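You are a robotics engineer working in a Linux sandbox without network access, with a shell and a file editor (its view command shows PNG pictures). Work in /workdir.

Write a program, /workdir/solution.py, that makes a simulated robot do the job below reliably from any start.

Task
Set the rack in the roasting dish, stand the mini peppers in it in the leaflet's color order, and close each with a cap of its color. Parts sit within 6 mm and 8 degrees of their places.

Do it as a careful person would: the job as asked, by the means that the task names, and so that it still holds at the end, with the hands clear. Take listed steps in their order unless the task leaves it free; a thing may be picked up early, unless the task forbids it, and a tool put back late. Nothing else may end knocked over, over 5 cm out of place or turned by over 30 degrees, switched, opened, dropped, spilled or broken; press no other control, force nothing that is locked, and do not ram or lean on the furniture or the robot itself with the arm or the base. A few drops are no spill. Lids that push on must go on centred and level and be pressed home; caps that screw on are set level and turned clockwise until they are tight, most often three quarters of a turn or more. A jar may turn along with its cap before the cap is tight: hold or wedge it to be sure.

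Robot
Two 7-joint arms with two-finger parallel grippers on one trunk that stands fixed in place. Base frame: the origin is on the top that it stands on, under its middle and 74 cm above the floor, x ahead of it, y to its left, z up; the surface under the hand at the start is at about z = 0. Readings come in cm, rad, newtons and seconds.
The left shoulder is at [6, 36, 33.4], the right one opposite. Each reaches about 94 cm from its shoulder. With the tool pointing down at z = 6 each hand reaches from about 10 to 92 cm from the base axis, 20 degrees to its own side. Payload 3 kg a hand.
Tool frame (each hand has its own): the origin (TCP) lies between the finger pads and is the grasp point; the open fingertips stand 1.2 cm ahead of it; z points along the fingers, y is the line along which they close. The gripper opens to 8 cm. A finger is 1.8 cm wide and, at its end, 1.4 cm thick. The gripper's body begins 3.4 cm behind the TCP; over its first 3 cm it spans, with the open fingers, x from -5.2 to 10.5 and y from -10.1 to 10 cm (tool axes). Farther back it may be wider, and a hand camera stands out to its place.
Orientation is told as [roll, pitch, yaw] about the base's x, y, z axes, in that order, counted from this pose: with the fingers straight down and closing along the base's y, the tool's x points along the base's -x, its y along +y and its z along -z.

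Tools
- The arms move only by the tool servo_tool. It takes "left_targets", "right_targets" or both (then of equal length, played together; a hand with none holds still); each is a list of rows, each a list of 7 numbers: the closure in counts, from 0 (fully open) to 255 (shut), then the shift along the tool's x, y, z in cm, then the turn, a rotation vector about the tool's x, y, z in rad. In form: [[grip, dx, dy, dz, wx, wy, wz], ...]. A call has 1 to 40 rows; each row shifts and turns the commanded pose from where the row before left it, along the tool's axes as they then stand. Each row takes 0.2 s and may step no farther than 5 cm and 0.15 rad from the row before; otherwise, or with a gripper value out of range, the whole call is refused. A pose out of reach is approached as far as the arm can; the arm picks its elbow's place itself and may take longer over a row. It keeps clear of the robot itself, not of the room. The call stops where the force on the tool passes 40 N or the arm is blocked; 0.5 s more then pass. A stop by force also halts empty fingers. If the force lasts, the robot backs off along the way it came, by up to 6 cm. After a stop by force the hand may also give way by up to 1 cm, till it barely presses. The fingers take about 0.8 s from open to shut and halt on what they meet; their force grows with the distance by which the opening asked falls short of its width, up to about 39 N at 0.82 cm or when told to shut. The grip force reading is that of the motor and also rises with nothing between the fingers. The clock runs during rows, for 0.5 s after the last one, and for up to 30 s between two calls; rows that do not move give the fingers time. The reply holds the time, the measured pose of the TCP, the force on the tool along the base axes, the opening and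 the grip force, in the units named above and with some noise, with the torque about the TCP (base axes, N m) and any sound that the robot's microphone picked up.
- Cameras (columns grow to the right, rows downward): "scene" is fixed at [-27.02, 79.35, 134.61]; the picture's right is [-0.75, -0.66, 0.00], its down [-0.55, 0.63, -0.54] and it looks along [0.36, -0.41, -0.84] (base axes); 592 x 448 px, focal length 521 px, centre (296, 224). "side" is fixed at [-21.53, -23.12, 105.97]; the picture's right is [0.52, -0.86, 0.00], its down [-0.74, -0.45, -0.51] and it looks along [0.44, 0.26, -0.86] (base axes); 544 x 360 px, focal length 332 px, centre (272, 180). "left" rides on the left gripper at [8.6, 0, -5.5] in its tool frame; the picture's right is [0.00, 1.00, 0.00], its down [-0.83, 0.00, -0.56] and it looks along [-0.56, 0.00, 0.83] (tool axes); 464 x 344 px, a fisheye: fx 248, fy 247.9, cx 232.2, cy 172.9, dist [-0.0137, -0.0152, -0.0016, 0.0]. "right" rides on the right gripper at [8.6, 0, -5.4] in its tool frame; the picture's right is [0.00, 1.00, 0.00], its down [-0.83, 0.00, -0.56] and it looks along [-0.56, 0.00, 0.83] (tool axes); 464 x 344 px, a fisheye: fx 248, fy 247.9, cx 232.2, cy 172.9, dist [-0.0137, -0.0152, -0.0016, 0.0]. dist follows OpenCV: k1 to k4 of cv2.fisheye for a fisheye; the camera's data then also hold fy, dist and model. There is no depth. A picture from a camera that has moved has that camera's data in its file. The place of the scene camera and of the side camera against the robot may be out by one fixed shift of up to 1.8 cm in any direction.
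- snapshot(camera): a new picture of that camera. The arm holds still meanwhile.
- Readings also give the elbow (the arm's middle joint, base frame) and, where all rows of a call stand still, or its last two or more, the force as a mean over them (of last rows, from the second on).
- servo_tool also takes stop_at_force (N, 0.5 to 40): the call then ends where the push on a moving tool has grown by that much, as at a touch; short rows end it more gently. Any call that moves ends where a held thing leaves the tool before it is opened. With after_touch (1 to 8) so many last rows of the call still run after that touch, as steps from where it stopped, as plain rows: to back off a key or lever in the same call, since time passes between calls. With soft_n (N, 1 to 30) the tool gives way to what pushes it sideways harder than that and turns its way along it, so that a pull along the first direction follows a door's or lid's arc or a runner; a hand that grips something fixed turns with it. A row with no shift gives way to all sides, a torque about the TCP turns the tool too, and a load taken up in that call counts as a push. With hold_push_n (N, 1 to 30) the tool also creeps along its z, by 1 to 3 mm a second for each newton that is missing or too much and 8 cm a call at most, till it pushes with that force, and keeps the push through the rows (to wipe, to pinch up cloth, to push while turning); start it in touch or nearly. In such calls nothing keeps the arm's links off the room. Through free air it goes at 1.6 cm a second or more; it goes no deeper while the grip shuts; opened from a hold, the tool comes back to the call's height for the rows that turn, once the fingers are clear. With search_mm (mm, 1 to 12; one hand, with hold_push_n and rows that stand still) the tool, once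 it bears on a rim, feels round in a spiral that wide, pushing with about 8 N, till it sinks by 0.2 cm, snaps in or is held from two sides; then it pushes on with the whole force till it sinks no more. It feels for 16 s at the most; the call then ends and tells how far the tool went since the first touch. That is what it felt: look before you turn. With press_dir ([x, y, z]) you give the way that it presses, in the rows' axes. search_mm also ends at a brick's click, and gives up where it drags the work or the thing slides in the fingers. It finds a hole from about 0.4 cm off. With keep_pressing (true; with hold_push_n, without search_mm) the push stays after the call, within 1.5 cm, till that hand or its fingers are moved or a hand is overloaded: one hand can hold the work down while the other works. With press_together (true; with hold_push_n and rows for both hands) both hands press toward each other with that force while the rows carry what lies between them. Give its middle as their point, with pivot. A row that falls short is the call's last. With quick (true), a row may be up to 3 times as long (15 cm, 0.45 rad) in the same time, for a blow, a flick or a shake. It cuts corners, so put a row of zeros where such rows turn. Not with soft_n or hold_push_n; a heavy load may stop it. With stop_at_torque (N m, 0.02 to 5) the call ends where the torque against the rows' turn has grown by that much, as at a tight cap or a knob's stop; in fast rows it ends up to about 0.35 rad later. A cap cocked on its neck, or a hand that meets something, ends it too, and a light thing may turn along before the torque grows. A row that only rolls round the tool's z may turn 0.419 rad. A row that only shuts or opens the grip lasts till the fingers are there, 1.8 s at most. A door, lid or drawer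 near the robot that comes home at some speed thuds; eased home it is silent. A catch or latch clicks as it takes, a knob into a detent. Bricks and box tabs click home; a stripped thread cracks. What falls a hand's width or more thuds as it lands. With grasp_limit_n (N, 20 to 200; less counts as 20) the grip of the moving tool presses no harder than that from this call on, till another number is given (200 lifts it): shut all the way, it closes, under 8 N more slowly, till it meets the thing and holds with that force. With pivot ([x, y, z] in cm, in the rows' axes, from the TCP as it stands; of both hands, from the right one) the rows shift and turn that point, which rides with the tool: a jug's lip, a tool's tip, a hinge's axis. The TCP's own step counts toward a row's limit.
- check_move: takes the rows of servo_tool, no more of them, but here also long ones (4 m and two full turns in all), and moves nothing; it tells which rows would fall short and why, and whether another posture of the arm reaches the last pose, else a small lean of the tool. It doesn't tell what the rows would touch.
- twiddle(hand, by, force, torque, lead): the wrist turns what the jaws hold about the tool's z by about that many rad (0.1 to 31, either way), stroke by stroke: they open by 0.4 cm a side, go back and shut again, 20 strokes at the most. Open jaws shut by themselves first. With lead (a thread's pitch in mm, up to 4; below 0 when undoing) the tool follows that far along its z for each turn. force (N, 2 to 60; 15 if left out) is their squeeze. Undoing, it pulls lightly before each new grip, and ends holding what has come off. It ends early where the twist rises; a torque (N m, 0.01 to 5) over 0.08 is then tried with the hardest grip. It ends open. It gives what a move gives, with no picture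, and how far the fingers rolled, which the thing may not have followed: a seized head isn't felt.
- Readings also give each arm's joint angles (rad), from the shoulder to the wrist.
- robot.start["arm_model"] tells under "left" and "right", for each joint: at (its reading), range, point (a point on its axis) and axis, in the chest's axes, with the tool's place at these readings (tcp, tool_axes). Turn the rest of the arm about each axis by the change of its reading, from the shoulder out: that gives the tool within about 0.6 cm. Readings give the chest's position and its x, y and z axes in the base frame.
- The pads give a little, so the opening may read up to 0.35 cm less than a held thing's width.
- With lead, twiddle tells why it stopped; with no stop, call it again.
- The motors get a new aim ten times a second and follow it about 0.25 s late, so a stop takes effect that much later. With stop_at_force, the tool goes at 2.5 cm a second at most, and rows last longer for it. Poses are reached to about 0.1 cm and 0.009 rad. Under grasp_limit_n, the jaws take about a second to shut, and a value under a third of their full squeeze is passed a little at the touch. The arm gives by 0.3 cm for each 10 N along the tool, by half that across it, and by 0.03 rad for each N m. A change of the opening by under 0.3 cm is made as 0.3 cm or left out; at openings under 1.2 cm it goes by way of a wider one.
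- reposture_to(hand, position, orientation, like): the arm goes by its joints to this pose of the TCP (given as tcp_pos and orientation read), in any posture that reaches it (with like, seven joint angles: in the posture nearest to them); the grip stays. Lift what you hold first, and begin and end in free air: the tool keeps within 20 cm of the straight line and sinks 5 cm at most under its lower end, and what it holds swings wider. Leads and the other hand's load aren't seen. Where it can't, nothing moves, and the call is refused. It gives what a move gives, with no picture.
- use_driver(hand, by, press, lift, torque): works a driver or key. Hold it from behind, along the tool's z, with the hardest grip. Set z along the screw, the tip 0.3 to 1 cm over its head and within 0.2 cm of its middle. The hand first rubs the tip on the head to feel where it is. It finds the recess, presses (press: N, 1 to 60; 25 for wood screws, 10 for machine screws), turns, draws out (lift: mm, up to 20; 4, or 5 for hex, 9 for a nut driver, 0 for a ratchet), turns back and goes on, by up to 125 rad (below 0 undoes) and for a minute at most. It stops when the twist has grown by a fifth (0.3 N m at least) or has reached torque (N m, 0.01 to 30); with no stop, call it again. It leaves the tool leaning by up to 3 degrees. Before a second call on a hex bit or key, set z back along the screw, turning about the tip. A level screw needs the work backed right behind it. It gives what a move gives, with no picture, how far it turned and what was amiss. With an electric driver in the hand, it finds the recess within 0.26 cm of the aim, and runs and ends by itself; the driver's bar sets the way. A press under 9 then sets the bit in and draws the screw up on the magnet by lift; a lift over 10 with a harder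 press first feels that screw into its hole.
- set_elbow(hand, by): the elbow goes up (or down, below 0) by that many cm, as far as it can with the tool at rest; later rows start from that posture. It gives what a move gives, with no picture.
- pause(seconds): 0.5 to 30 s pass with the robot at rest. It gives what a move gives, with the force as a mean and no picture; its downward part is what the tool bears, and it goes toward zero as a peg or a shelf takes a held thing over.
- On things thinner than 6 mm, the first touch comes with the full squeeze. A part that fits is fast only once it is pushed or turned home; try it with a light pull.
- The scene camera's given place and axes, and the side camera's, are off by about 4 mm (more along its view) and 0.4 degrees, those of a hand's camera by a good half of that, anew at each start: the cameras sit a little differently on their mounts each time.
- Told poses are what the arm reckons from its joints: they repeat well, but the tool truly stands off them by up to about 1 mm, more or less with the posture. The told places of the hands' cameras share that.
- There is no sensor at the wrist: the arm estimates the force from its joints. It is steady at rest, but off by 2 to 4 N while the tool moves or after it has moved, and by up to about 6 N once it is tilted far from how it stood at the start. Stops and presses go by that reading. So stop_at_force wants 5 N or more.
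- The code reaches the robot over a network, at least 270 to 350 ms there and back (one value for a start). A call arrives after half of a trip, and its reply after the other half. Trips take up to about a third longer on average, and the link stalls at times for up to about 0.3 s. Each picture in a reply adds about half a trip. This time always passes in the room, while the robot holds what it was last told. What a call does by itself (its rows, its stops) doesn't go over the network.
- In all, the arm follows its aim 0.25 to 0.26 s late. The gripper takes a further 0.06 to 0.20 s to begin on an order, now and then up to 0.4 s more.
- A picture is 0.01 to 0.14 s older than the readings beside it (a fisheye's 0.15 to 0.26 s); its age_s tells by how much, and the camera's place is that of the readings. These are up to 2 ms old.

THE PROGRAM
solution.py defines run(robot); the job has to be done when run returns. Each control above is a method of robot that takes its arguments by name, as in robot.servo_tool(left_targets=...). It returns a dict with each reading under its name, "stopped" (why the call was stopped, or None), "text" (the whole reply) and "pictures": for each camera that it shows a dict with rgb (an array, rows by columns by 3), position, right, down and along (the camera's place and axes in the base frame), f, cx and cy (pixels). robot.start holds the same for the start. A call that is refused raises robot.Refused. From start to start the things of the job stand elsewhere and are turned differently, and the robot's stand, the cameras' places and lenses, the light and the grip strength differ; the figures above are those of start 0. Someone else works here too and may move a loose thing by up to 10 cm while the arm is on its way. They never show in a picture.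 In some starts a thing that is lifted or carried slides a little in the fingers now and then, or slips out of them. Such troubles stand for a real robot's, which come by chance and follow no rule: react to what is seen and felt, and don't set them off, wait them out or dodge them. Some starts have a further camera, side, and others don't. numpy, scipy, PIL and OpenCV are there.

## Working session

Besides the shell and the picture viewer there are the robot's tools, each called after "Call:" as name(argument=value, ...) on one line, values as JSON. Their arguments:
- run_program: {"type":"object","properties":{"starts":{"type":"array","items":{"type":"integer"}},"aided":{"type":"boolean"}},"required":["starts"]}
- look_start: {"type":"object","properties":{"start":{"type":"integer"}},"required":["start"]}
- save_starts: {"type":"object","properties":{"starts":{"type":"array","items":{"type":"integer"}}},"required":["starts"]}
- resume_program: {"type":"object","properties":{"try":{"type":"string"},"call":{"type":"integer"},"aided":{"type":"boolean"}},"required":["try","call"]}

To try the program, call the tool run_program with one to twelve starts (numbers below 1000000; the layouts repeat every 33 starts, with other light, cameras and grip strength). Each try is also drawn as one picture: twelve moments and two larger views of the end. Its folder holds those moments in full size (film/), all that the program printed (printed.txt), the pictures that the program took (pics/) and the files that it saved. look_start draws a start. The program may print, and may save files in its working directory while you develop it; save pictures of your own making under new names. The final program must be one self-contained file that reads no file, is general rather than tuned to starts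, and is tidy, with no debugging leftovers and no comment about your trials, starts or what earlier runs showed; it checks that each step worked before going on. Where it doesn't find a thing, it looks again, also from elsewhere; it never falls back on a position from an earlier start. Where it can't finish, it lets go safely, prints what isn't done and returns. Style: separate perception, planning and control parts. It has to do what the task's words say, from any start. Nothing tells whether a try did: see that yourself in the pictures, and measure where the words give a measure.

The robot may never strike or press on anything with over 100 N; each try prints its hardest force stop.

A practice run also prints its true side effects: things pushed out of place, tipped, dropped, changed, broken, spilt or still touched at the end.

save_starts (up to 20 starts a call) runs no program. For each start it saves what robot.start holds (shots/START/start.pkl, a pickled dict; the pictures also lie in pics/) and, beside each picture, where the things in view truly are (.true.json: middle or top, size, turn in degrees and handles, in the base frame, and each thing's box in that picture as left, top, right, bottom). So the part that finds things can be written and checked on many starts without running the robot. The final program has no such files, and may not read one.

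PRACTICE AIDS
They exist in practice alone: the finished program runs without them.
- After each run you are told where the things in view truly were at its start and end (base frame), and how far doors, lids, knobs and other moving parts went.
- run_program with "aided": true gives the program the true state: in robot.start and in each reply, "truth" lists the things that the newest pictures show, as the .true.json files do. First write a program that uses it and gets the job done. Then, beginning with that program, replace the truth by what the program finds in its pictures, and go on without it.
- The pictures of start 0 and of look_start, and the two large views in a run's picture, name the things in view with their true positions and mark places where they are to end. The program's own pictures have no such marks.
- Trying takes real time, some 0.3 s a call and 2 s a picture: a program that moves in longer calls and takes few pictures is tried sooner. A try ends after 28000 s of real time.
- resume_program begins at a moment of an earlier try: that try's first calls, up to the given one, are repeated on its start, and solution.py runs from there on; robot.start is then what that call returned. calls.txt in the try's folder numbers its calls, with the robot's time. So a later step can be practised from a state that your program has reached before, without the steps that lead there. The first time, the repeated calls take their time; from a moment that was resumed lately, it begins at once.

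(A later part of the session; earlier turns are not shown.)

Call:
run_program(starts=[300,301,302,303,304,305,306,307,308,309,310])

```text
start 300: the program ran to its end; ended at 708 s after 358 calls; force stops 0; side effects: none; picture: runs/039_start300/film.png
truly, at the start (base frame, cm): cream roasting dish middle [30.3, 18.4, 1.7], turned -83.0 degrees; steel pepper rack middle [28.6, 62.9, 2.5], turned -92.0 degrees; red mini pepper middle [24.6, -22.2, 3.8], turned -7.0 degrees; red pepper cap middle [54.0, 54.9, 2.9], turned -86.0 degrees; yellow mini pepper middle [28.8, -10.1, 3.8], turned 171.0 degrees; yellow pepper cap middle [46.6, 46.6, 2.9], turned -46.0 degrees; green mini pepper middle [44.1, -38.8, 2.3], turned 66.0 degrees; green pepper cap middle [44.8, 73.3, 2.9], turned -128.0 degrees; orange mini pepper middle [16.9, -24.9, 2.8], turned -12.0 degrees; orange pepper cap middle [53.6, 62.6, 2.9], turned 34.0 degrees; orange mini pepper middle [33.5, -19.7, 3.8], turned 10.0 degrees; orange pepper cap middle [54.5, 47.1, 2.9], turned 74.0 degrees; green mini pepper middle [16.4, -11.4, 2.8], turned -80.0 degrees; green pepper cap middle [46.1, 54.4, 2.9], turned 114.0 degrees; yellow mini pepper middle [20.8, -37.1, 3.8], turned -79.0 degrees; yellow pepper cap middle [52.9, 76.6, 2.3], turned 114.0 degrees
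truly, at the end (base frame, cm): cream roasting dish middle [30.3, 18.4, 1.7], turned -83.0 degrees; steel pepper rack middle [30.3, 18.4, 2.9], turned -83.0 degrees; red mini pepper middle [33.2, 30.8, 3.2], turned -15.0 degrees; red pepper cap middle [27.6, 5.9, 7.3], turned -165.0 degrees; yellow mini pepper middle [26.8, 13.8, 3.2], turned 98.0 degrees; yellow pepper cap middle [34.1, 22.9, 7.3], turned -60.0 degrees; green mini pepper middle [25.5, 21.6, 3.2], turned -155.0 degrees; green pepper cap middle [25.6, 21.8, 7.3], turned 174.0 degrees; orange mini pepper middle [24.6, 29.9, 3.2], turned -69.0 degrees; orange pepper cap middle [24.6, 29.9, 7.3], turned -69.0 degrees; orange mini pepper middle [36.0, 6.9, 3.2], turned -31.0 degrees; orange pepper cap middle [36.2, 7.0, 7.3], turned -3.0 degrees; green mini pepper middle [35.3, 15.1, 3.2], turned -52.0 degrees; green pepper cap middle [35.1, 15.0, 7.3], turned -141.0 degrees; yellow mini pepper middle [34.2, 23.0, 3.2], turned 171.0 degrees; yellow pepper cap middle [26.8, 13.8, 7.3], turned 147.0 degrees
Trying again: the fingers closed to 0.0 cm on the orange pepper.
The job is done.

start 301: the program ran to its end; ended at 857 s after 406 calls; force stops 0; side effects: none; picture: runs/039_start301/film.png
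truly, at the start (base frame, cm): cream roasting dish middle [32.9, 24.8, 1.7], turned -88.0 degrees; steel pepper rack middle [28.0, 65.3, 2.5], turned -90.0 degrees; red mini pepper middle [21.1, -4.4, 3.8], turned -24.0 degrees; red pepper cap middle [53.7, 60.2, 2.9], turned 129.0 degrees; yellow mini pepper middle [32.7, 1.6, 3.1], turned 157.0 degrees; yellow pepper cap middle [44.0, 51.9, 2.9], turned -50.0 degrees; green mini pepper middle [29.1, -41.2, 2.3], turned 15.0 degrees; green pepper cap middle [43.1, 75.1, 2.9], turned -153.0 degrees; orange mini pepper middle [22.3, -22.6, 3.8], turned -177.0 degrees; orange pepper cap middle [52.9, 69.1, 2.9], turned 154.0 degrees; orange mini pepper middle [33.3, -13.5, 3.8], turned 10.0 degrees; orange pepper cap middle [53.4, 49.6, 2.9], turned -85.0 degrees; green mini pepper middle [14.9, -16.3, 2.8], turned -166.0 degrees; green pepper cap middle [44.0, 59.6, 2.9], turned 110.0 degrees; yellow mini pepper middle [20.0, -40.3, 2.3], turned 179.0 degrees; yellow pepper cap middle [57.6, 79.4, 2.3], turned -166.0 degrees
truly, at the end (base frame, cm): cream roasting dish middle [32.9, 24.8, 1.7], turned -88.0 degrees; steel pepper rack middle [33.0, 24.8, 2.9], turned -88.0 degrees; red mini pepper middle [37.0, 37.0, 3.2], turned 48.0 degrees; red pepper cap middle [29.0, 12.7, 7.3], turned 125.0 degrees; yellow mini pepper middle [28.8, 20.8, 3.2], turned 168.0 degrees; yellow pepper cap middle [37.0, 28.8, 7.3], turned 173.0 degrees; green mini pepper middle [37.5, 21.0, 3.2], turned -22.0 degrees; green pepper cap middle [28.4, 28.6, 7.3], turned 173.0 degrees; orange mini pepper middle [28.3, 36.5, 3.2], turned 163.0 degrees; orange pepper cap middle [37.4, 12.9, 7.3], turned 111.0 degrees; orange mini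 pepper middle [37.5, 12.8, 3.2], turned 20.0 degrees; orange pepper cap middle [28.3, 36.7, 7.3], turned 145.0 degrees; green mini pepper middle [28.3, 28.6, 3.2], turned 130.0 degrees; green pepper cap middle [37.4, 21.0, 7.3], turned 105.0 degrees; yellow mini pepper middle [37.0, 28.8, 3.2], turned 109.0 degrees; yellow pepper cap middle [28.6, 20.9, 7.3], turned 0.0 degrees
Trying again: the yellow pepper could not be set down there.
The job is done.

start 302: the program ran to its end; ended at 722 s after 357 calls; force stops 0; side effects: none; picture: runs/039_start302/film.png
truly, at the start (base frame, cm): cream roasting dish middle [26.9, 23.0, 1.7], turned -92.0 degrees; steel pepper rack middle [22.0, 65.8, 2.5], turned -80.0 degrees; red mini pepper middle [11.7, -17.8, 2.8], turned 164.0 degrees; red pepper cap middle [47.7, 59.6, 2.9], turned -89.0 degrees; yellow pepper cap middle [39.3, 48.3, 2.9], turned -4.0 degrees; green mini pepper middle [31.4, -30.0, 3.8], turned 83.0 degrees; green pepper cap middle [38.6, 79.3, 2.9], turned 74.0 degrees; orange mini pepper middle [19.7, -11.6, 3.8], turned 7.0 degrees; orange pepper cap middle [47.6, 67.4, 2.9], turned 31.0 degrees; orange mini pepper middle [28.2, -12.6, 3.8], turned 11.0 degrees; orange pepper cap middle [49.7, 51.9, 2.9], turned 136.0 degrees; green mini pepper middle [10.9, -3.9, 2.8], turned -27.0 degrees; green pepper cap middle [39.8, 59.5, 2.9], turned 111.0 degrees; yellow mini pepper middle [18.2, -32.2, 3.8], turned -39.0 degrees; yellow pepper cap middle [50.2, 78.7, 2.9], turned 125.0 degrees; red mini pepper middle [28.4, -20.6, 3.8], turned 86.0 degrees
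truly, at the end (base frame, cm): cream roasting dish middle [26.9, 23.0, 1.7], turned -92.0 degrees; steel pepper rack middle [26.7, 23.1, 2.9], turned -92.0 degrees; red mini pepper middle [31.2, 34.8, 3.2], turned 135.0 degrees; red pepper cap middle [22.0, 11.1, 7.3], turned 164.0 degrees; yellow mini pepper middle [22.5, 19.3, 3.2], turned 19.0 degrees; yellow pepper cap middle [31.1, 26.8, 7.3], turned -101.0 degrees; green mini pepper middle [22.7, 27.0, 3.2], turned 30.0 degrees; green pepper cap middle [22.8, 27.1, 7.3], turned -73.0 degrees; orange mini pepper middle [22.9, 35.0, 3.2], turned 73.0 degrees; orange pepper cap middle [22.8, 35.0, 7.3], turned -45.0 degrees; orange mini pepper middle [30.6, 10.7, 3.2], turned 23.0 degrees; orange pepper cap middle [30.6, 10.8, 7.3], turned 130.0 degrees; green mini pepper middle [30.9, 18.9, 3.2], turned 0.0 degrees; green pepper cap middle [30.9, 18.8, 7.3], turned -20.0 degrees; yellow mini pepper middle [30.9, 26.8, 3.2], turned -42.0 degrees; yellow pepper cap middle [22.5, 19.3, 7.3], turned -23.0 degrees
The job is done.

start 303: the program ran to its end; ended at 842 s after 408 calls; force stops 0; side effects: none; picture: runs/039_start303/film.png
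truly, at the start (base frame, cm): cream roasting dish middle [31.6, 18.9, 1.7], turned -90.0 degrees; steel pepper rack middle [27.2, 58.8, 2.5], turned -90.0 degrees; red mini pepper middle [15.9, -16.0, 2.8], turned -167.0 degrees; red pepper cap middle [52.6, 56.1, 2.9], turned -87.0 degrees; yellow mini pepper middle [44.1, -17.2, 2.3], turned -93.0 degrees; yellow pepper cap middle [45.1, 47.9, 2.9], turned -47.0 degrees; green mini pepper middle [28.3, -45.7, 2.3], turned -17.0 degrees; green pepper cap middle [42.9, 77.0, 2.4], turned -162.0 degrees; orange mini pepper middle [25.2, -20.6, 3.8], turned -164.0 degrees; orange pepper cap middle [52.2, 63.8, 2.9], turned 33.0 degrees; orange mini pepper middle [44.8, -36.6, 2.3], turned -95.0 degrees; orange pepper cap middle [53.0, 48.3, 2.9], turned 73.0 degrees; green mini pepper middle [15.9, -24.1, 2.8], turned 7.0 degrees; green pepper cap middle [44.7, 55.7, 2.9], turned 113.0 degrees; yellow mini pepper middle [21.1, -38.1, 3.8], turned 46.0 degrees; yellow pepper cap middle [55.3, 75.9, 2.9], turned 76.0 degrees
truly, at the end (base frame, cm): cream roasting dish middle [31.6, 18.9, 1.7], turned -90.0 degrees; steel pepper rack middle [31.7, 19.0, 2.9], turned -90.0 degrees; red mini pepper middle [35.8, 31.1, 3.2], turned -145.0 degrees; red pepper cap middle [35.9, 31.1, 7.3], turned -137.0 degrees; yellow mini pepper middle [35.9, 23.0, 3.2], turned -43.0 degrees; yellow pepper cap middle [27.5, 15.0, 7.3], turned -135.0 degrees; green mini pepper middle [35.8, 14.9, 3.2], turned 158.0 degrees; green pepper cap middle [27.3, 22.9, 7.3], turned -130.0 degrees; orange mini pepper middle [27.5, 30.8, 3.2], turned 163.0 degrees; orange pepper cap middle [27.4, 30.9, 7.3], turned -43.0 degrees; orange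 mini pepper middle [36.0, 6.8, 3.2], turned 6.0 degrees; orange pepper cap middle [35.9, 6.9, 7.3], turned -14.0 degrees; green mini pepper middle [27.3, 23.0, 3.2], turned -84.0 degrees; green pepper cap middle [35.9, 15.0, 7.3], turned 60.0 degrees; yellow mini pepper middle [27.4, 15.2, 3.2], turned -135.0 degrees; yellow pepper cap middle [35.8, 23.0, 7.3], turned 40.0 degrees
Trying again: the fingers closed to 0.0 cm on the steel rack.
Trying again: the orange pepper can't be taken as it lies.
Trying again: the yellow pepper can't be taken as it lies.
Trying again: the green cap slipped out of the fingers.
The job is done.

start 304: the program ran to its end; ended at 737 s after 356 calls; force stops 0; side effects: none; picture: runs/039_start304/film.png
truly, at the start (base frame, cm): cream roasting dish middle [31.6, 22.9, 1.7], turned -92.0 degrees; steel pepper rack middle [27.4, 66.5, 2.5], turned -86.0 degrees; red mini pepper middle [23.9, -13.4, 3.8], turned -57.0 degrees; red pepper cap middle [52.0, 59.6, 2.9], turned -90.0 degrees; yellow mini pepper middle [38.1, -4.6, 3.8], turned 91.0 degrees; yellow pepper cap middle [47.6, 52.2, 2.9], turned 166.0 degrees; green mini pepper middle [45.5, -30.6, 2.3], turned -82.0 degrees; green pepper cap middle [44.0, 75.1, 2.9], turned -10.0 degrees; orange mini pepper middle [14.8, -22.1, 2.3], turned -79.0 degrees; orange pepper cap middle [55.6, 66.4, 2.9], turned -99.0 degrees; orange mini pepper middle [34.7, -15.0, 3.8], turned 10.0 degrees; orange pepper cap middle [57.9, 50.9, 2.1], turned 38.0 degrees; green mini pepper middle [18.9, -4.8, 2.8], turned -17.0 degrees; green pepper cap middle [44.0, 59.6, 2.9], turned 110.0 degrees; yellow mini pepper middle [31.2, -32.6, 3.8], turned 19.0 degrees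; yellow pepper cap middle [57.6, 81.2, 2.1], turned -117.0 degrees
truly, at the end (base frame, cm): cream roasting dish middle [31.6, 22.9, 1.7], turned -92.0 degrees; steel pepper rack middle [31.7, 23.0, 2.9], turned -92.0 degrees; red mini pepper middle [27.1, 11.1, 3.2], turned -62.0 degrees; red pepper cap middle [36.2, 34.9, 7.3], turned -143.0 degrees; yellow mini pepper middle [27.1, 19.1, 3.2], turned 31.0 degrees; yellow pepper cap middle [36.1, 26.8, 7.3], turned 117.0 degrees; green mini pepper middle [35.9, 18.8, 3.2], turned 22.0 degrees; green pepper cap middle [35.8, 18.8, 7.3], turned 150.0 degrees; orange mini pepper middle [35.7, 11.0, 3.2], turned -130.0 degrees; orange pepper cap middle [35.5, 10.9, 7.3], turned 141.0 degrees; orange mini pepper middle [27.6, 34.9, 3.2], turned -36.0 degrees; orange pepper cap middle [27.6, 35.0, 7.3], turned -83.0 degrees; green mini pepper middle [27.5, 26.9, 3.2], turned -24.0 degrees; green pepper cap middle [27.3, 26.9, 7.3], turned 5.0 degrees; yellow mini pepper middle [36.0, 26.9, 3.2], turned -133.0 degrees; yellow pepper cap middle [27.2, 19.1, 7.3], turned -25.0 degrees
The job is done.

start 305: the program ran to its end; ended at 653 s after 318 calls; force stops 0; side effects: none; picture: runs/039_start305/film.png
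truly, at the start (base frame, cm): cream roasting dish middle [32.4, 17.9, 1.7], turned -87.0 degrees; steel pepper rack middle [27.3, 62.3, 2.5], turned -88.0 degrees; red mini pepper middle [15.0, -16.5, 2.8], turned 53.0 degrees; red pepper cap middle [51.9, 54.6, 2.9], turned -90.0 degrees; yellow mini pepper middle [33.1, -8.3, 3.8], turned -36.0 degrees; yellow pepper cap middle [44.0, 46.9, 2.9], turned -50.0 degrees; green mini pepper middle [37.4, -36.5, 3.8], turned 72.0 degrees; green pepper cap middle [42.4, 71.9, 2.9], turned -24.0 degrees; orange mini pepper middle [24.6, -23.5, 3.8], turned -173.0 degrees; orange pepper cap middle [54.1, 62.1, 2.9], turned 156.0 degrees; orange mini pepper middle [33.5, -18.1, 3.8], turned 11.0 degrees; orange pepper cap middle [54.6, 44.1, 2.9], turned -100.0 degrees; green mini pepper middle [21.7, -7.9, 3.8], turned -15.0 degrees; green pepper cap middle [44.0, 54.6, 2.9], turned 110.0 degrees; yellow mini pepper middle [22.6, -37.8, 3.8], turned -63.0 degrees; yellow pepper cap middle [51.2, 73.0, 2.9], turned 27.0 degrees
truly, at the end (base frame, cm): cream roasting dish middle [32.4, 17.9, 1.7], turned -87.0 degrees; steel pepper rack middle [32.5, 17.9, 2.9], turned -86.0 degrees; red mini pepper middle [35.9, 30.4, 3.2], turned 78.0 degrees; red pepper cap middle [36.0, 30.3, 7.3], turned -128.0 degrees; yellow mini pepper middle [28.5, 13.7, 3.2], turned -36.0 degrees; yellow pepper cap middle [28.4, 13.7, 7.3], turned -80.0 degrees; green mini pepper middle [27.9, 21.6, 3.2], turned 72.0 degrees; green pepper cap middle [37.0, 14.2, 7.3], turned -81.0 degrees; orange mini pepper middle [27.3, 29.5, 3.2], turned 112.0 degrees; orange pepper cap middle [27.5, 29.6, 7.3], turned 65.0 degrees; orange mini pepper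 middle [37.5, 6.2, 3.2], turned 18.0 degrees; orange pepper cap middle [37.5, 6.2, 7.3], turned 175.0 degrees; green mini pepper middle [37.1, 14.3, 3.2], turned -51.0 degrees; green pepper cap middle [28.0, 21.7, 7.3], turned 22.0 degrees; yellow mini pepper middle [36.4, 22.0, 3.2], turned -57.0 degrees; yellow pepper cap middle [36.5, 22.0, 7.3], turned -33.0 degrees
The job is done.

start 306: the program ran to its end; ended at 642 s after 309 calls; force stops 0; side effects: none; picture: runs/039_start306/film.png
truly, at the start (base frame, cm): cream roasting dish middle [32.5, 18.3, 1.7], turned -87.0 degrees; steel pepper rack middle [27.9, 57.6, 2.5], turned -93.0 degrees; red mini pepper middle [24.7, -18.5, 3.8], turned -90.0 degrees; red pepper cap middle [57.8, 54.0, 2.1], turned -12.0 degrees; yellow mini pepper middle [35.8, -6.9, 3.8], turned -98.0 degrees; yellow pepper cap middle [42.7, 45.5, 2.9], turned -63.0 degrees; green mini pepper middle [25.7, -26.3, 3.8], turned 84.0 degrees; green pepper cap middle [46.5, 73.1, 2.9], turned -160.0 degrees; orange mini pepper middle [16.0, -17.8, 2.8], turned -97.0 degrees; orange pepper cap middle [52.0, 62.4, 2.9], turned 30.0 degrees; orange mini pepper middle [40.2, -19.3, 2.8], turned 81.0 degrees; orange pepper cap middle [54.8, 44.7, 2.9], turned -121.0 degrees; green mini pepper middle [20.2, -7.8, 3.8], turned 165.0 degrees; green pepper cap middle [46.3, 53.8, 2.9], turned -71.0 degrees; yellow mini pepper middle [32.0, -36.6, 3.8], turned 77.0 degrees; yellow pepper cap middle [55.4, 76.1, 2.3], turned -78.0 degrees
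truly, at the end (base frame, cm): cream roasting dish middle [32.5, 18.3, 1.7], turned -87.0 degrees; steel pepper rack middle [32.4, 18.2, 2.9], turned -88.0 degrees; red mini pepper middle [36.2, 30.5, 3.2], turned -44.0 degrees; red pepper cap middle [28.6, 6.0, 7.3], turned -161.0 degrees; yellow mini pepper middle [36.4, 22.3, 3.2], turned -80.0 degrees; yellow pepper cap middle [28.3, 14.1, 7.3], turned -22.0 degrees; green mini pepper middle [36.8, 14.3, 3.2], turned 28.0 degrees; green pepper cap middle [27.9, 22.2, 7.3], turned -147.0 degrees; orange mini pepper middle [27.6, 29.9, 3.2], turned -151.0 degrees; orange pepper cap middle [27.4, 30.0, 7.3], turned -76.0 degrees; orange mini pepper middle [37.2, 6.3, 3.2], turned 76.0 degrees; orange pepper cap middle [37.1, 6.3, 7.3], turned -175.0 degrees; green mini pepper middle [27.8, 22.0, 3.2], turned -172.0 degrees; green pepper cap middle [36.7, 14.3, 7.3], turned -36.0 degrees; yellow mini pepper middle [28.4, 14.0, 3.2], turned 142.0 degrees; yellow pepper cap middle [36.5, 22.3, 7.3], turned -18.0 degrees
The job is done.

start 307: the program ran to its end; ended at 748 s after 370 calls; force stops 0; side effects: none; picture: runs/039_start307/film.png
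truly, at the start (base frame, cm): cream roasting dish middle [30.3, 19.2, 1.7], turned -86.0 degrees; steel pepper rack middle [27.7, 63.3, 2.5], turned -93.0 degrees; red mini pepper middle [15.1, -26.7, 2.8], turned -178.0 degrees; red pepper cap middle [52.0, 54.6, 2.9], turned -90.0 degrees; yellow mini pepper middle [38.5, -9.0, 3.8], turned -15.0 degrees; yellow pepper cap middle [44.0, 46.9, 2.9], turned -50.0 degrees; green mini pepper middle [38.4, -41.2, 2.8], turned -120.0 degrees; green pepper cap middle [48.1, 76.1, 2.3], turned -23.0 degrees; orange mini pepper middle [24.7, -22.6, 3.8], turned 14.0 degrees; orange pepper cap middle [55.5, 61.9, 2.9], turned 164.0 degrees; orange mini pepper middle [33.7, -18.6, 3.8], turned 8.0 degrees; orange pepper cap middle [55.3, 43.5, 2.9], turned 166.0 degrees; green mini pepper middle [14.9, -11.7, 2.8], turned 1.0 degrees; green pepper cap middle [44.0, 54.6, 2.9], turned 110.0 degrees; yellow mini pepper middle [22.6, -36.5, 3.8], turned 13.0 degrees; yellow pepper cap middle [57.6, 70.2, 2.3], turned -165.0 degrees
truly, at the end (base frame, cm): cream roasting dish middle [30.3, 19.2, 1.7], turned -86.0 degrees; steel pepper rack middle [30.2, 19.1, 2.9], turned -87.0 degrees; red mini pepper middle [26.7, 7.2, 3.2], turned 2.0 degrees; red pepper cap middle [33.8, 31.6, 7.3], turned -122.0 degrees; yellow mini pepper middle [34.3, 23.5, 3.2], turned 8.0 degrees; yellow pepper cap middle [26.1, 15.1, 7.3], turned -145.0 degrees; green mini pepper middle [25.7, 23.1, 3.2], turned -85.0 degrees; green pepper cap middle [25.7, 22.9, 7.3], turned 17.0 degrees; orange mini pepper middle [25.0, 31.1, 3.2], turned -52.0 degrees; orange pepper cap middle [25.2, 31.0, 7.3], turned 39.0 degrees; orange mini pepper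 middle [35.2, 7.3, 3.2], turned 13.0 degrees; orange pepper cap middle [35.2, 7.4, 7.3], turned 91.0 degrees; green mini pepper middle [34.9, 15.5, 3.2], turned 52.0 degrees; green pepper cap middle [34.8, 15.5, 7.3], turned 41.0 degrees; yellow mini pepper middle [26.1, 15.1, 3.2], turned -81.0 degrees; yellow pepper cap middle [34.2, 23.4, 7.3], turned 52.0 degrees
Trying again: the steel rack slipped out of the fingers.
Trying again: the red pepper slipped out of the fingers.
Trying again: the orange cap slipped out of the fingers.
The job is done.

start 308: the program ran to its end; ended at 718 s after 340 calls; force stops 0; side effects: none; picture: runs/039_start308/film.png
truly, at the start (base frame, cm): cream roasting dish middle [32.0, 19.1, 1.7], turned -95.0 degrees; steel pepper rack middle [27.6, 60.1, 2.5], turned -88.0 degrees; red mini pepper middle [23.7, -16.3, 3.8], turned -12.0 degrees; red pepper cap middle [52.9, 54.7, 2.9], turned -163.0 degrees; yellow mini pepper middle [35.2, -7.3, 3.8], turned -117.0 degrees; yellow pepper cap middle [44.0, 46.9, 2.9], turned -50.0 degrees; green mini pepper middle [45.1, -38.4, 2.3], turned 94.0 degrees; green pepper cap middle [46.8, 70.7, 2.9], turned -50.0 degrees; orange mini pepper middle [24.7, -26.5, 3.8], turned -15.0 degrees; orange pepper cap middle [54.6, 65.0, 2.9], turned 11.0 degrees; orange mini pepper middle [33.3, -18.5, 3.8], turned 10.0 degrees; orange pepper cap middle [52.0, 45.1, 2.9], turned 162.0 degrees; green mini pepper middle [20.1, -7.7, 3.8], turned 109.0 degrees; green pepper cap middle [44.0, 54.6, 2.9], turned 110.0 degrees; yellow mini pepper middle [19.9, -41.7, 2.8], turned -148.0 degrees; yellow pepper cap middle [57.8, 76.0, 2.1], turned 77.0 degrees
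truly, at the end (base frame, cm): cream roasting dish middle [32.0, 19.1, 1.7], turned -95.0 degrees; steel pepper rack middle [31.9, 19.1, 2.9], turned -95.0 degrees; red mini pepper middle [37.2, 30.5, 3.2], turned 36.0 degrees; red pepper cap middle [26.6, 7.4, 7.3], turned 58.0 degrees; yellow mini pepper middle [27.2, 15.3, 3.2], turned -121.0 degrees; yellow pepper cap middle [36.5, 22.8, 7.3], turned -114.0 degrees; green mini pepper middle [36.0, 14.8, 3.2], turned 125.0 degrees; green pepper cap middle [36.0, 14.8, 7.3], turned -131.0 degrees; orange mini pepper middle [35.4, 6.7, 3.2], turned 50.0 degrees; orange pepper cap middle [28.5, 31.5, 7.3], turned -91.0 degrees; orange mini pepper middle [28.4, 31.4, 3.2], turned 10.0 degrees; orange pepper cap middle [35.3, 6.7, 7.3], turned 8.0 degrees; green mini pepper middle [27.8, 23.4, 3.2], turned 44.0 degrees; green pepper cap middle [27.9, 23.4, 7.3], turned 30.0 degrees; yellow mini pepper middle [36.4, 22.8, 3.2], turned 111.0 degrees; yellow pepper cap middle [27.2, 15.3, 7.3], turned 145.0 degrees
The job is done.

start 309: the program ran to its end; ended at 693 s after 345 calls; force stops 0; side effects: none; picture: runs/039_start309/film.png
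truly, at the start (base frame, cm): cream roasting dish middle [31.4, 15.9, 1.7], turned -89.0 degrees; steel pepper rack middle [27.5, 56.1, 2.5], turned -84.0 degrees; red mini pepper middle [17.3, -8.1, 2.8], turned -91.0 degrees; red pepper cap middle [52.9, 53.5, 2.9], turned -91.0 degrees; yellow mini pepper middle [28.4, -8.8, 3.8], turned 6.0 degrees; yellow pepper cap middle [44.8, 46.0, 2.9], turned -51.0 degrees; green mini pepper middle [35.0, -46.1, 2.3], turned -174.0 degrees; green pepper cap middle [45.4, 69.3, 2.9], turned -11.0 degrees; orange mini pepper middle [24.7, -26.5, 3.8], turned -15.0 degrees; orange pepper cap middle [55.4, 62.6, 2.9], turned -92.0 degrees; orange mini pepper middle [37.0, -18.3, 3.8], turned 10.0 degrees; orange pepper cap middle [52.7, 45.8, 2.9], turned 69.0 degrees; green mini pepper middle [16.1, -22.2, 2.8], turned -62.0 degrees; green pepper cap middle [45.0, 53.7, 2.9], turned 109.0 degrees; yellow mini pepper middle [21.4, -36.6, 3.8], turned 21.0 degrees; yellow pepper cap middle [55.9, 75.2, 2.1], turned -56.0 degrees
truly, at the end (base frame, cm): cream roasting dish middle [31.4, 15.9, 1.7], turned -89.0 degrees; steel pepper rack middle [31.4, 15.9, 2.9], turned -89.0 degrees; red mini pepper middle [27.3, 3.8, 3.2], turned -75.0 degrees; red pepper cap middle [27.4, 3.8, 7.3], turned 166.0 degrees; yellow mini pepper middle [35.8, 19.9, 3.2], turned 34.0 degrees; yellow pepper cap middle [27.1, 11.9, 7.3], turned -37.0 degrees; green mini pepper middle [35.9, 11.9, 3.2], turned 32.0 degrees; green pepper cap middle [27.0, 19.7, 7.3], turned -39.0 degrees; orange mini pepper middle [26.8, 27.7, 3.2], turned -72.0 degrees; orange pepper cap middle [27.0, 27.8, 7.3], turned 174.0 degrees; orange mini pepper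 middle [36.0, 3.8, 3.2], turned -11.0 degrees; orange pepper cap middle [36.1, 3.8, 7.3], turned -77.0 degrees; green mini pepper middle [27.0, 19.6, 3.2], turned 169.0 degrees; green pepper cap middle [35.8, 11.9, 7.3], turned 76.0 degrees; yellow mini pepper middle [27.0, 11.8, 3.2], turned -80.0 degrees; yellow pepper cap middle [35.9, 19.9, 7.3], turned 19.0 degrees
The job is done.

start 310: the program ran to its end; ended at 779 s after 371 calls; force stops 0; side effects: none; picture: runs/039_start310/film.png
truly, at the start (base frame, cm): cream roasting dish middle [27.3, 24.8, 1.7], turned -89.0 degrees; steel pepper rack middle [22.7, 64.0, 2.5], turned -87.0 degrees; red mini pepper middle [15.9, -2.3, 3.8], turned 20.0 degrees; red pepper cap middle [46.9, 59.6, 2.9], turned -90.0 degrees; yellow mini pepper middle [24.0, -3.9, 3.8], turned 164.0 degrees; yellow pepper cap middle [38.2, 50.7, 2.9], turned 123.0 degrees; green mini pepper middle [39.5, -34.9, 2.3], turned -96.0 degrees; green pepper cap middle [38.1, 81.4, 2.1], turned 122.0 degrees; orange mini pepper middle [20.1, -21.5, 3.8], turned -15.0 degrees; orange pepper cap middle [46.9, 69.2, 2.9], turned 21.0 degrees; orange mini pepper middle [40.7, -11.1, 2.3], turned -91.0 degrees; orange pepper cap middle [52.6, 50.8, 2.3], turned -23.0 degrees; green mini pepper middle [11.0, -15.6, 2.8], turned -159.0 degrees; green pepper cap middle [39.0, 59.6, 2.9], turned 110.0 degrees; yellow mini pepper middle [20.1, -29.5, 3.8], turned 60.0 degrees; yellow pepper cap middle [52.6, 79.1, 2.3], turned -76.0 degrees
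truly, at the end (base frame, cm): cream roasting dish middle [27.3, 24.8, 1.7], turned -89.0 degrees; steel pepper rack middle [27.3, 24.7, 2.9], turned -90.0 degrees; red mini pepper middle [22.9, 12.7, 3.2], turned 46.0 degrees; red pepper cap middle [31.6, 36.8, 7.3], turned -165.0 degrees; yellow mini pepper middle [31.5, 28.8, 3.2], turned 177.0 degrees; yellow pepper cap middle [31.5, 28.8, 7.3], turned 86.0 degrees; green mini pepper middle [22.8, 28.8, 3.2], turned 52.0 degrees; green pepper cap middle [22.9, 28.7, 7.3], turned -176.0 degrees; orange mini pepper middle [23.1, 36.8, 3.2], turned -148.0 degrees; orange pepper cap middle [23.0, 36.7, 7.3], turned -53.0 degrees; orange mini pepper middle [31.7, 12.6, 3.2], turned 63.0 degrees; orange pepper cap middle [31.7, 12.6, 7.3], turned 113.0 degrees; green mini pepper middle [31.5, 20.6, 3.2], turned 151.0 degrees; green pepper cap middle [31.7, 20.6, 7.3], turned 90.0 degrees; yellow mini pepper middle [23.1, 20.8, 3.2], turned -73.0 degrees; yellow pepper cap middle [23.0, 20.7, 7.3], turned 30.0 degrees
Trying again: the orange pepper can't be taken as it lies.
Trying again: the red pepper is not where it was.
The job is done.
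```

View /workdir/runs/039_start307/film.png

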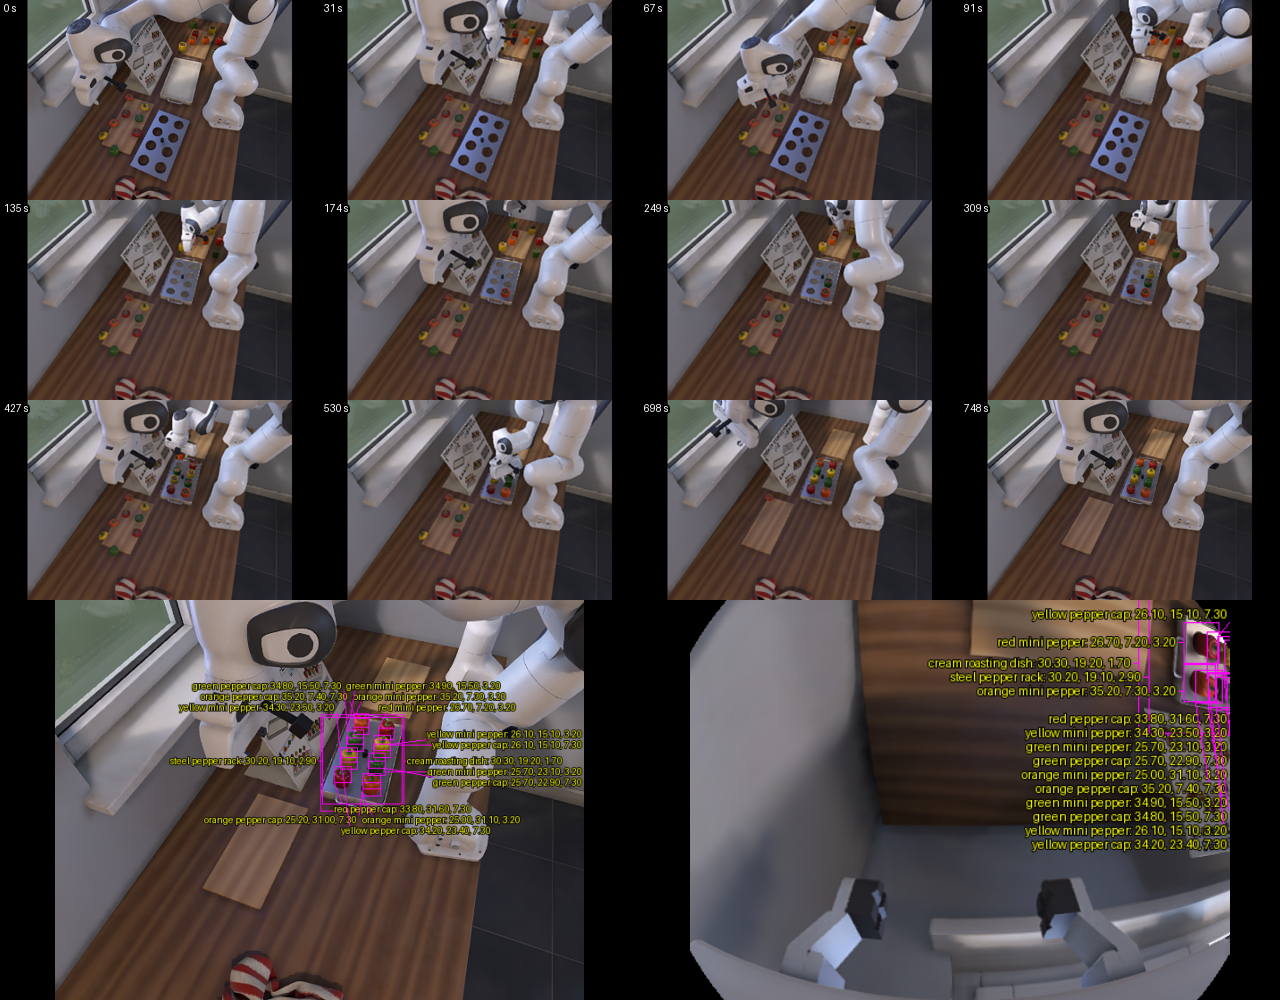

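```bash
cd /workdir && ls runs/039_start307 runs/039_start307/film; ls runs/039_start307/pics | tail -8; cat runs/039_start307/printed.txt
```

```text
runs/039_start307:
calls.txt
film
film.png
pics
printed.txt
solution.py

runs/039_start307/film:
00_0s.png
01_31s.png
02_67s.png
03_91s.png
04_135s.png
05_174s.png
06_249s.png
07_309s.png
08_427s.png
09_530s.png
10_698s.png
11_748s.png
405_left.json
405_left.png
410_left.json
410_left.png
416_left.json
416_left.png
419_left.json
419_left.png
Trying again: the steel rack slipped out of the fingers.
Trying again: the red pepper slipped out of the fingers.
Trying again: the orange cap slipped out of the fingers.
The job is done.
```

```bash
cd /workdir && cat > dev/ends.py <<'EOF'
import sys, glob, os, json
import numpy as np, cv2
pre = sys.argv[1]
k = int(sys.argv[2]) if len(sys.argv) > 2 else 1
tiles = []
for d in sorted(glob.glob(f'runs/{pre}_*')):
    ps = sorted(glob.glob(d + '/pics/*_left.png') + glob.glob(d + '/pics/*_right.png'), key=lambda p: int(os.path.basename(p).split('_')[0]))
    im = cv2.imread(ps[-k])
    im = cv2.resize(im, None, fx=0.9, fy=0.9, interpolation=cv2.INTER_AREA)
    cv2.putText(im, d.split('start')[1], (5, 20), 0, 0.7, (0, 255, 255), 2)
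    tiles.append(im)
while len(tiles) % 4: tiles.append(np.zeros_like(tiles[0]))
rows = [np.hstack(tiles[i:i + 4]) for i in range(0, len(tiles), 4)]
cv2.imwrite('view/ends.png', np.vstack(rows))
EOF
mkdir -p view; python3 dev/ends.py 039 2
```

```text
(no output)
```

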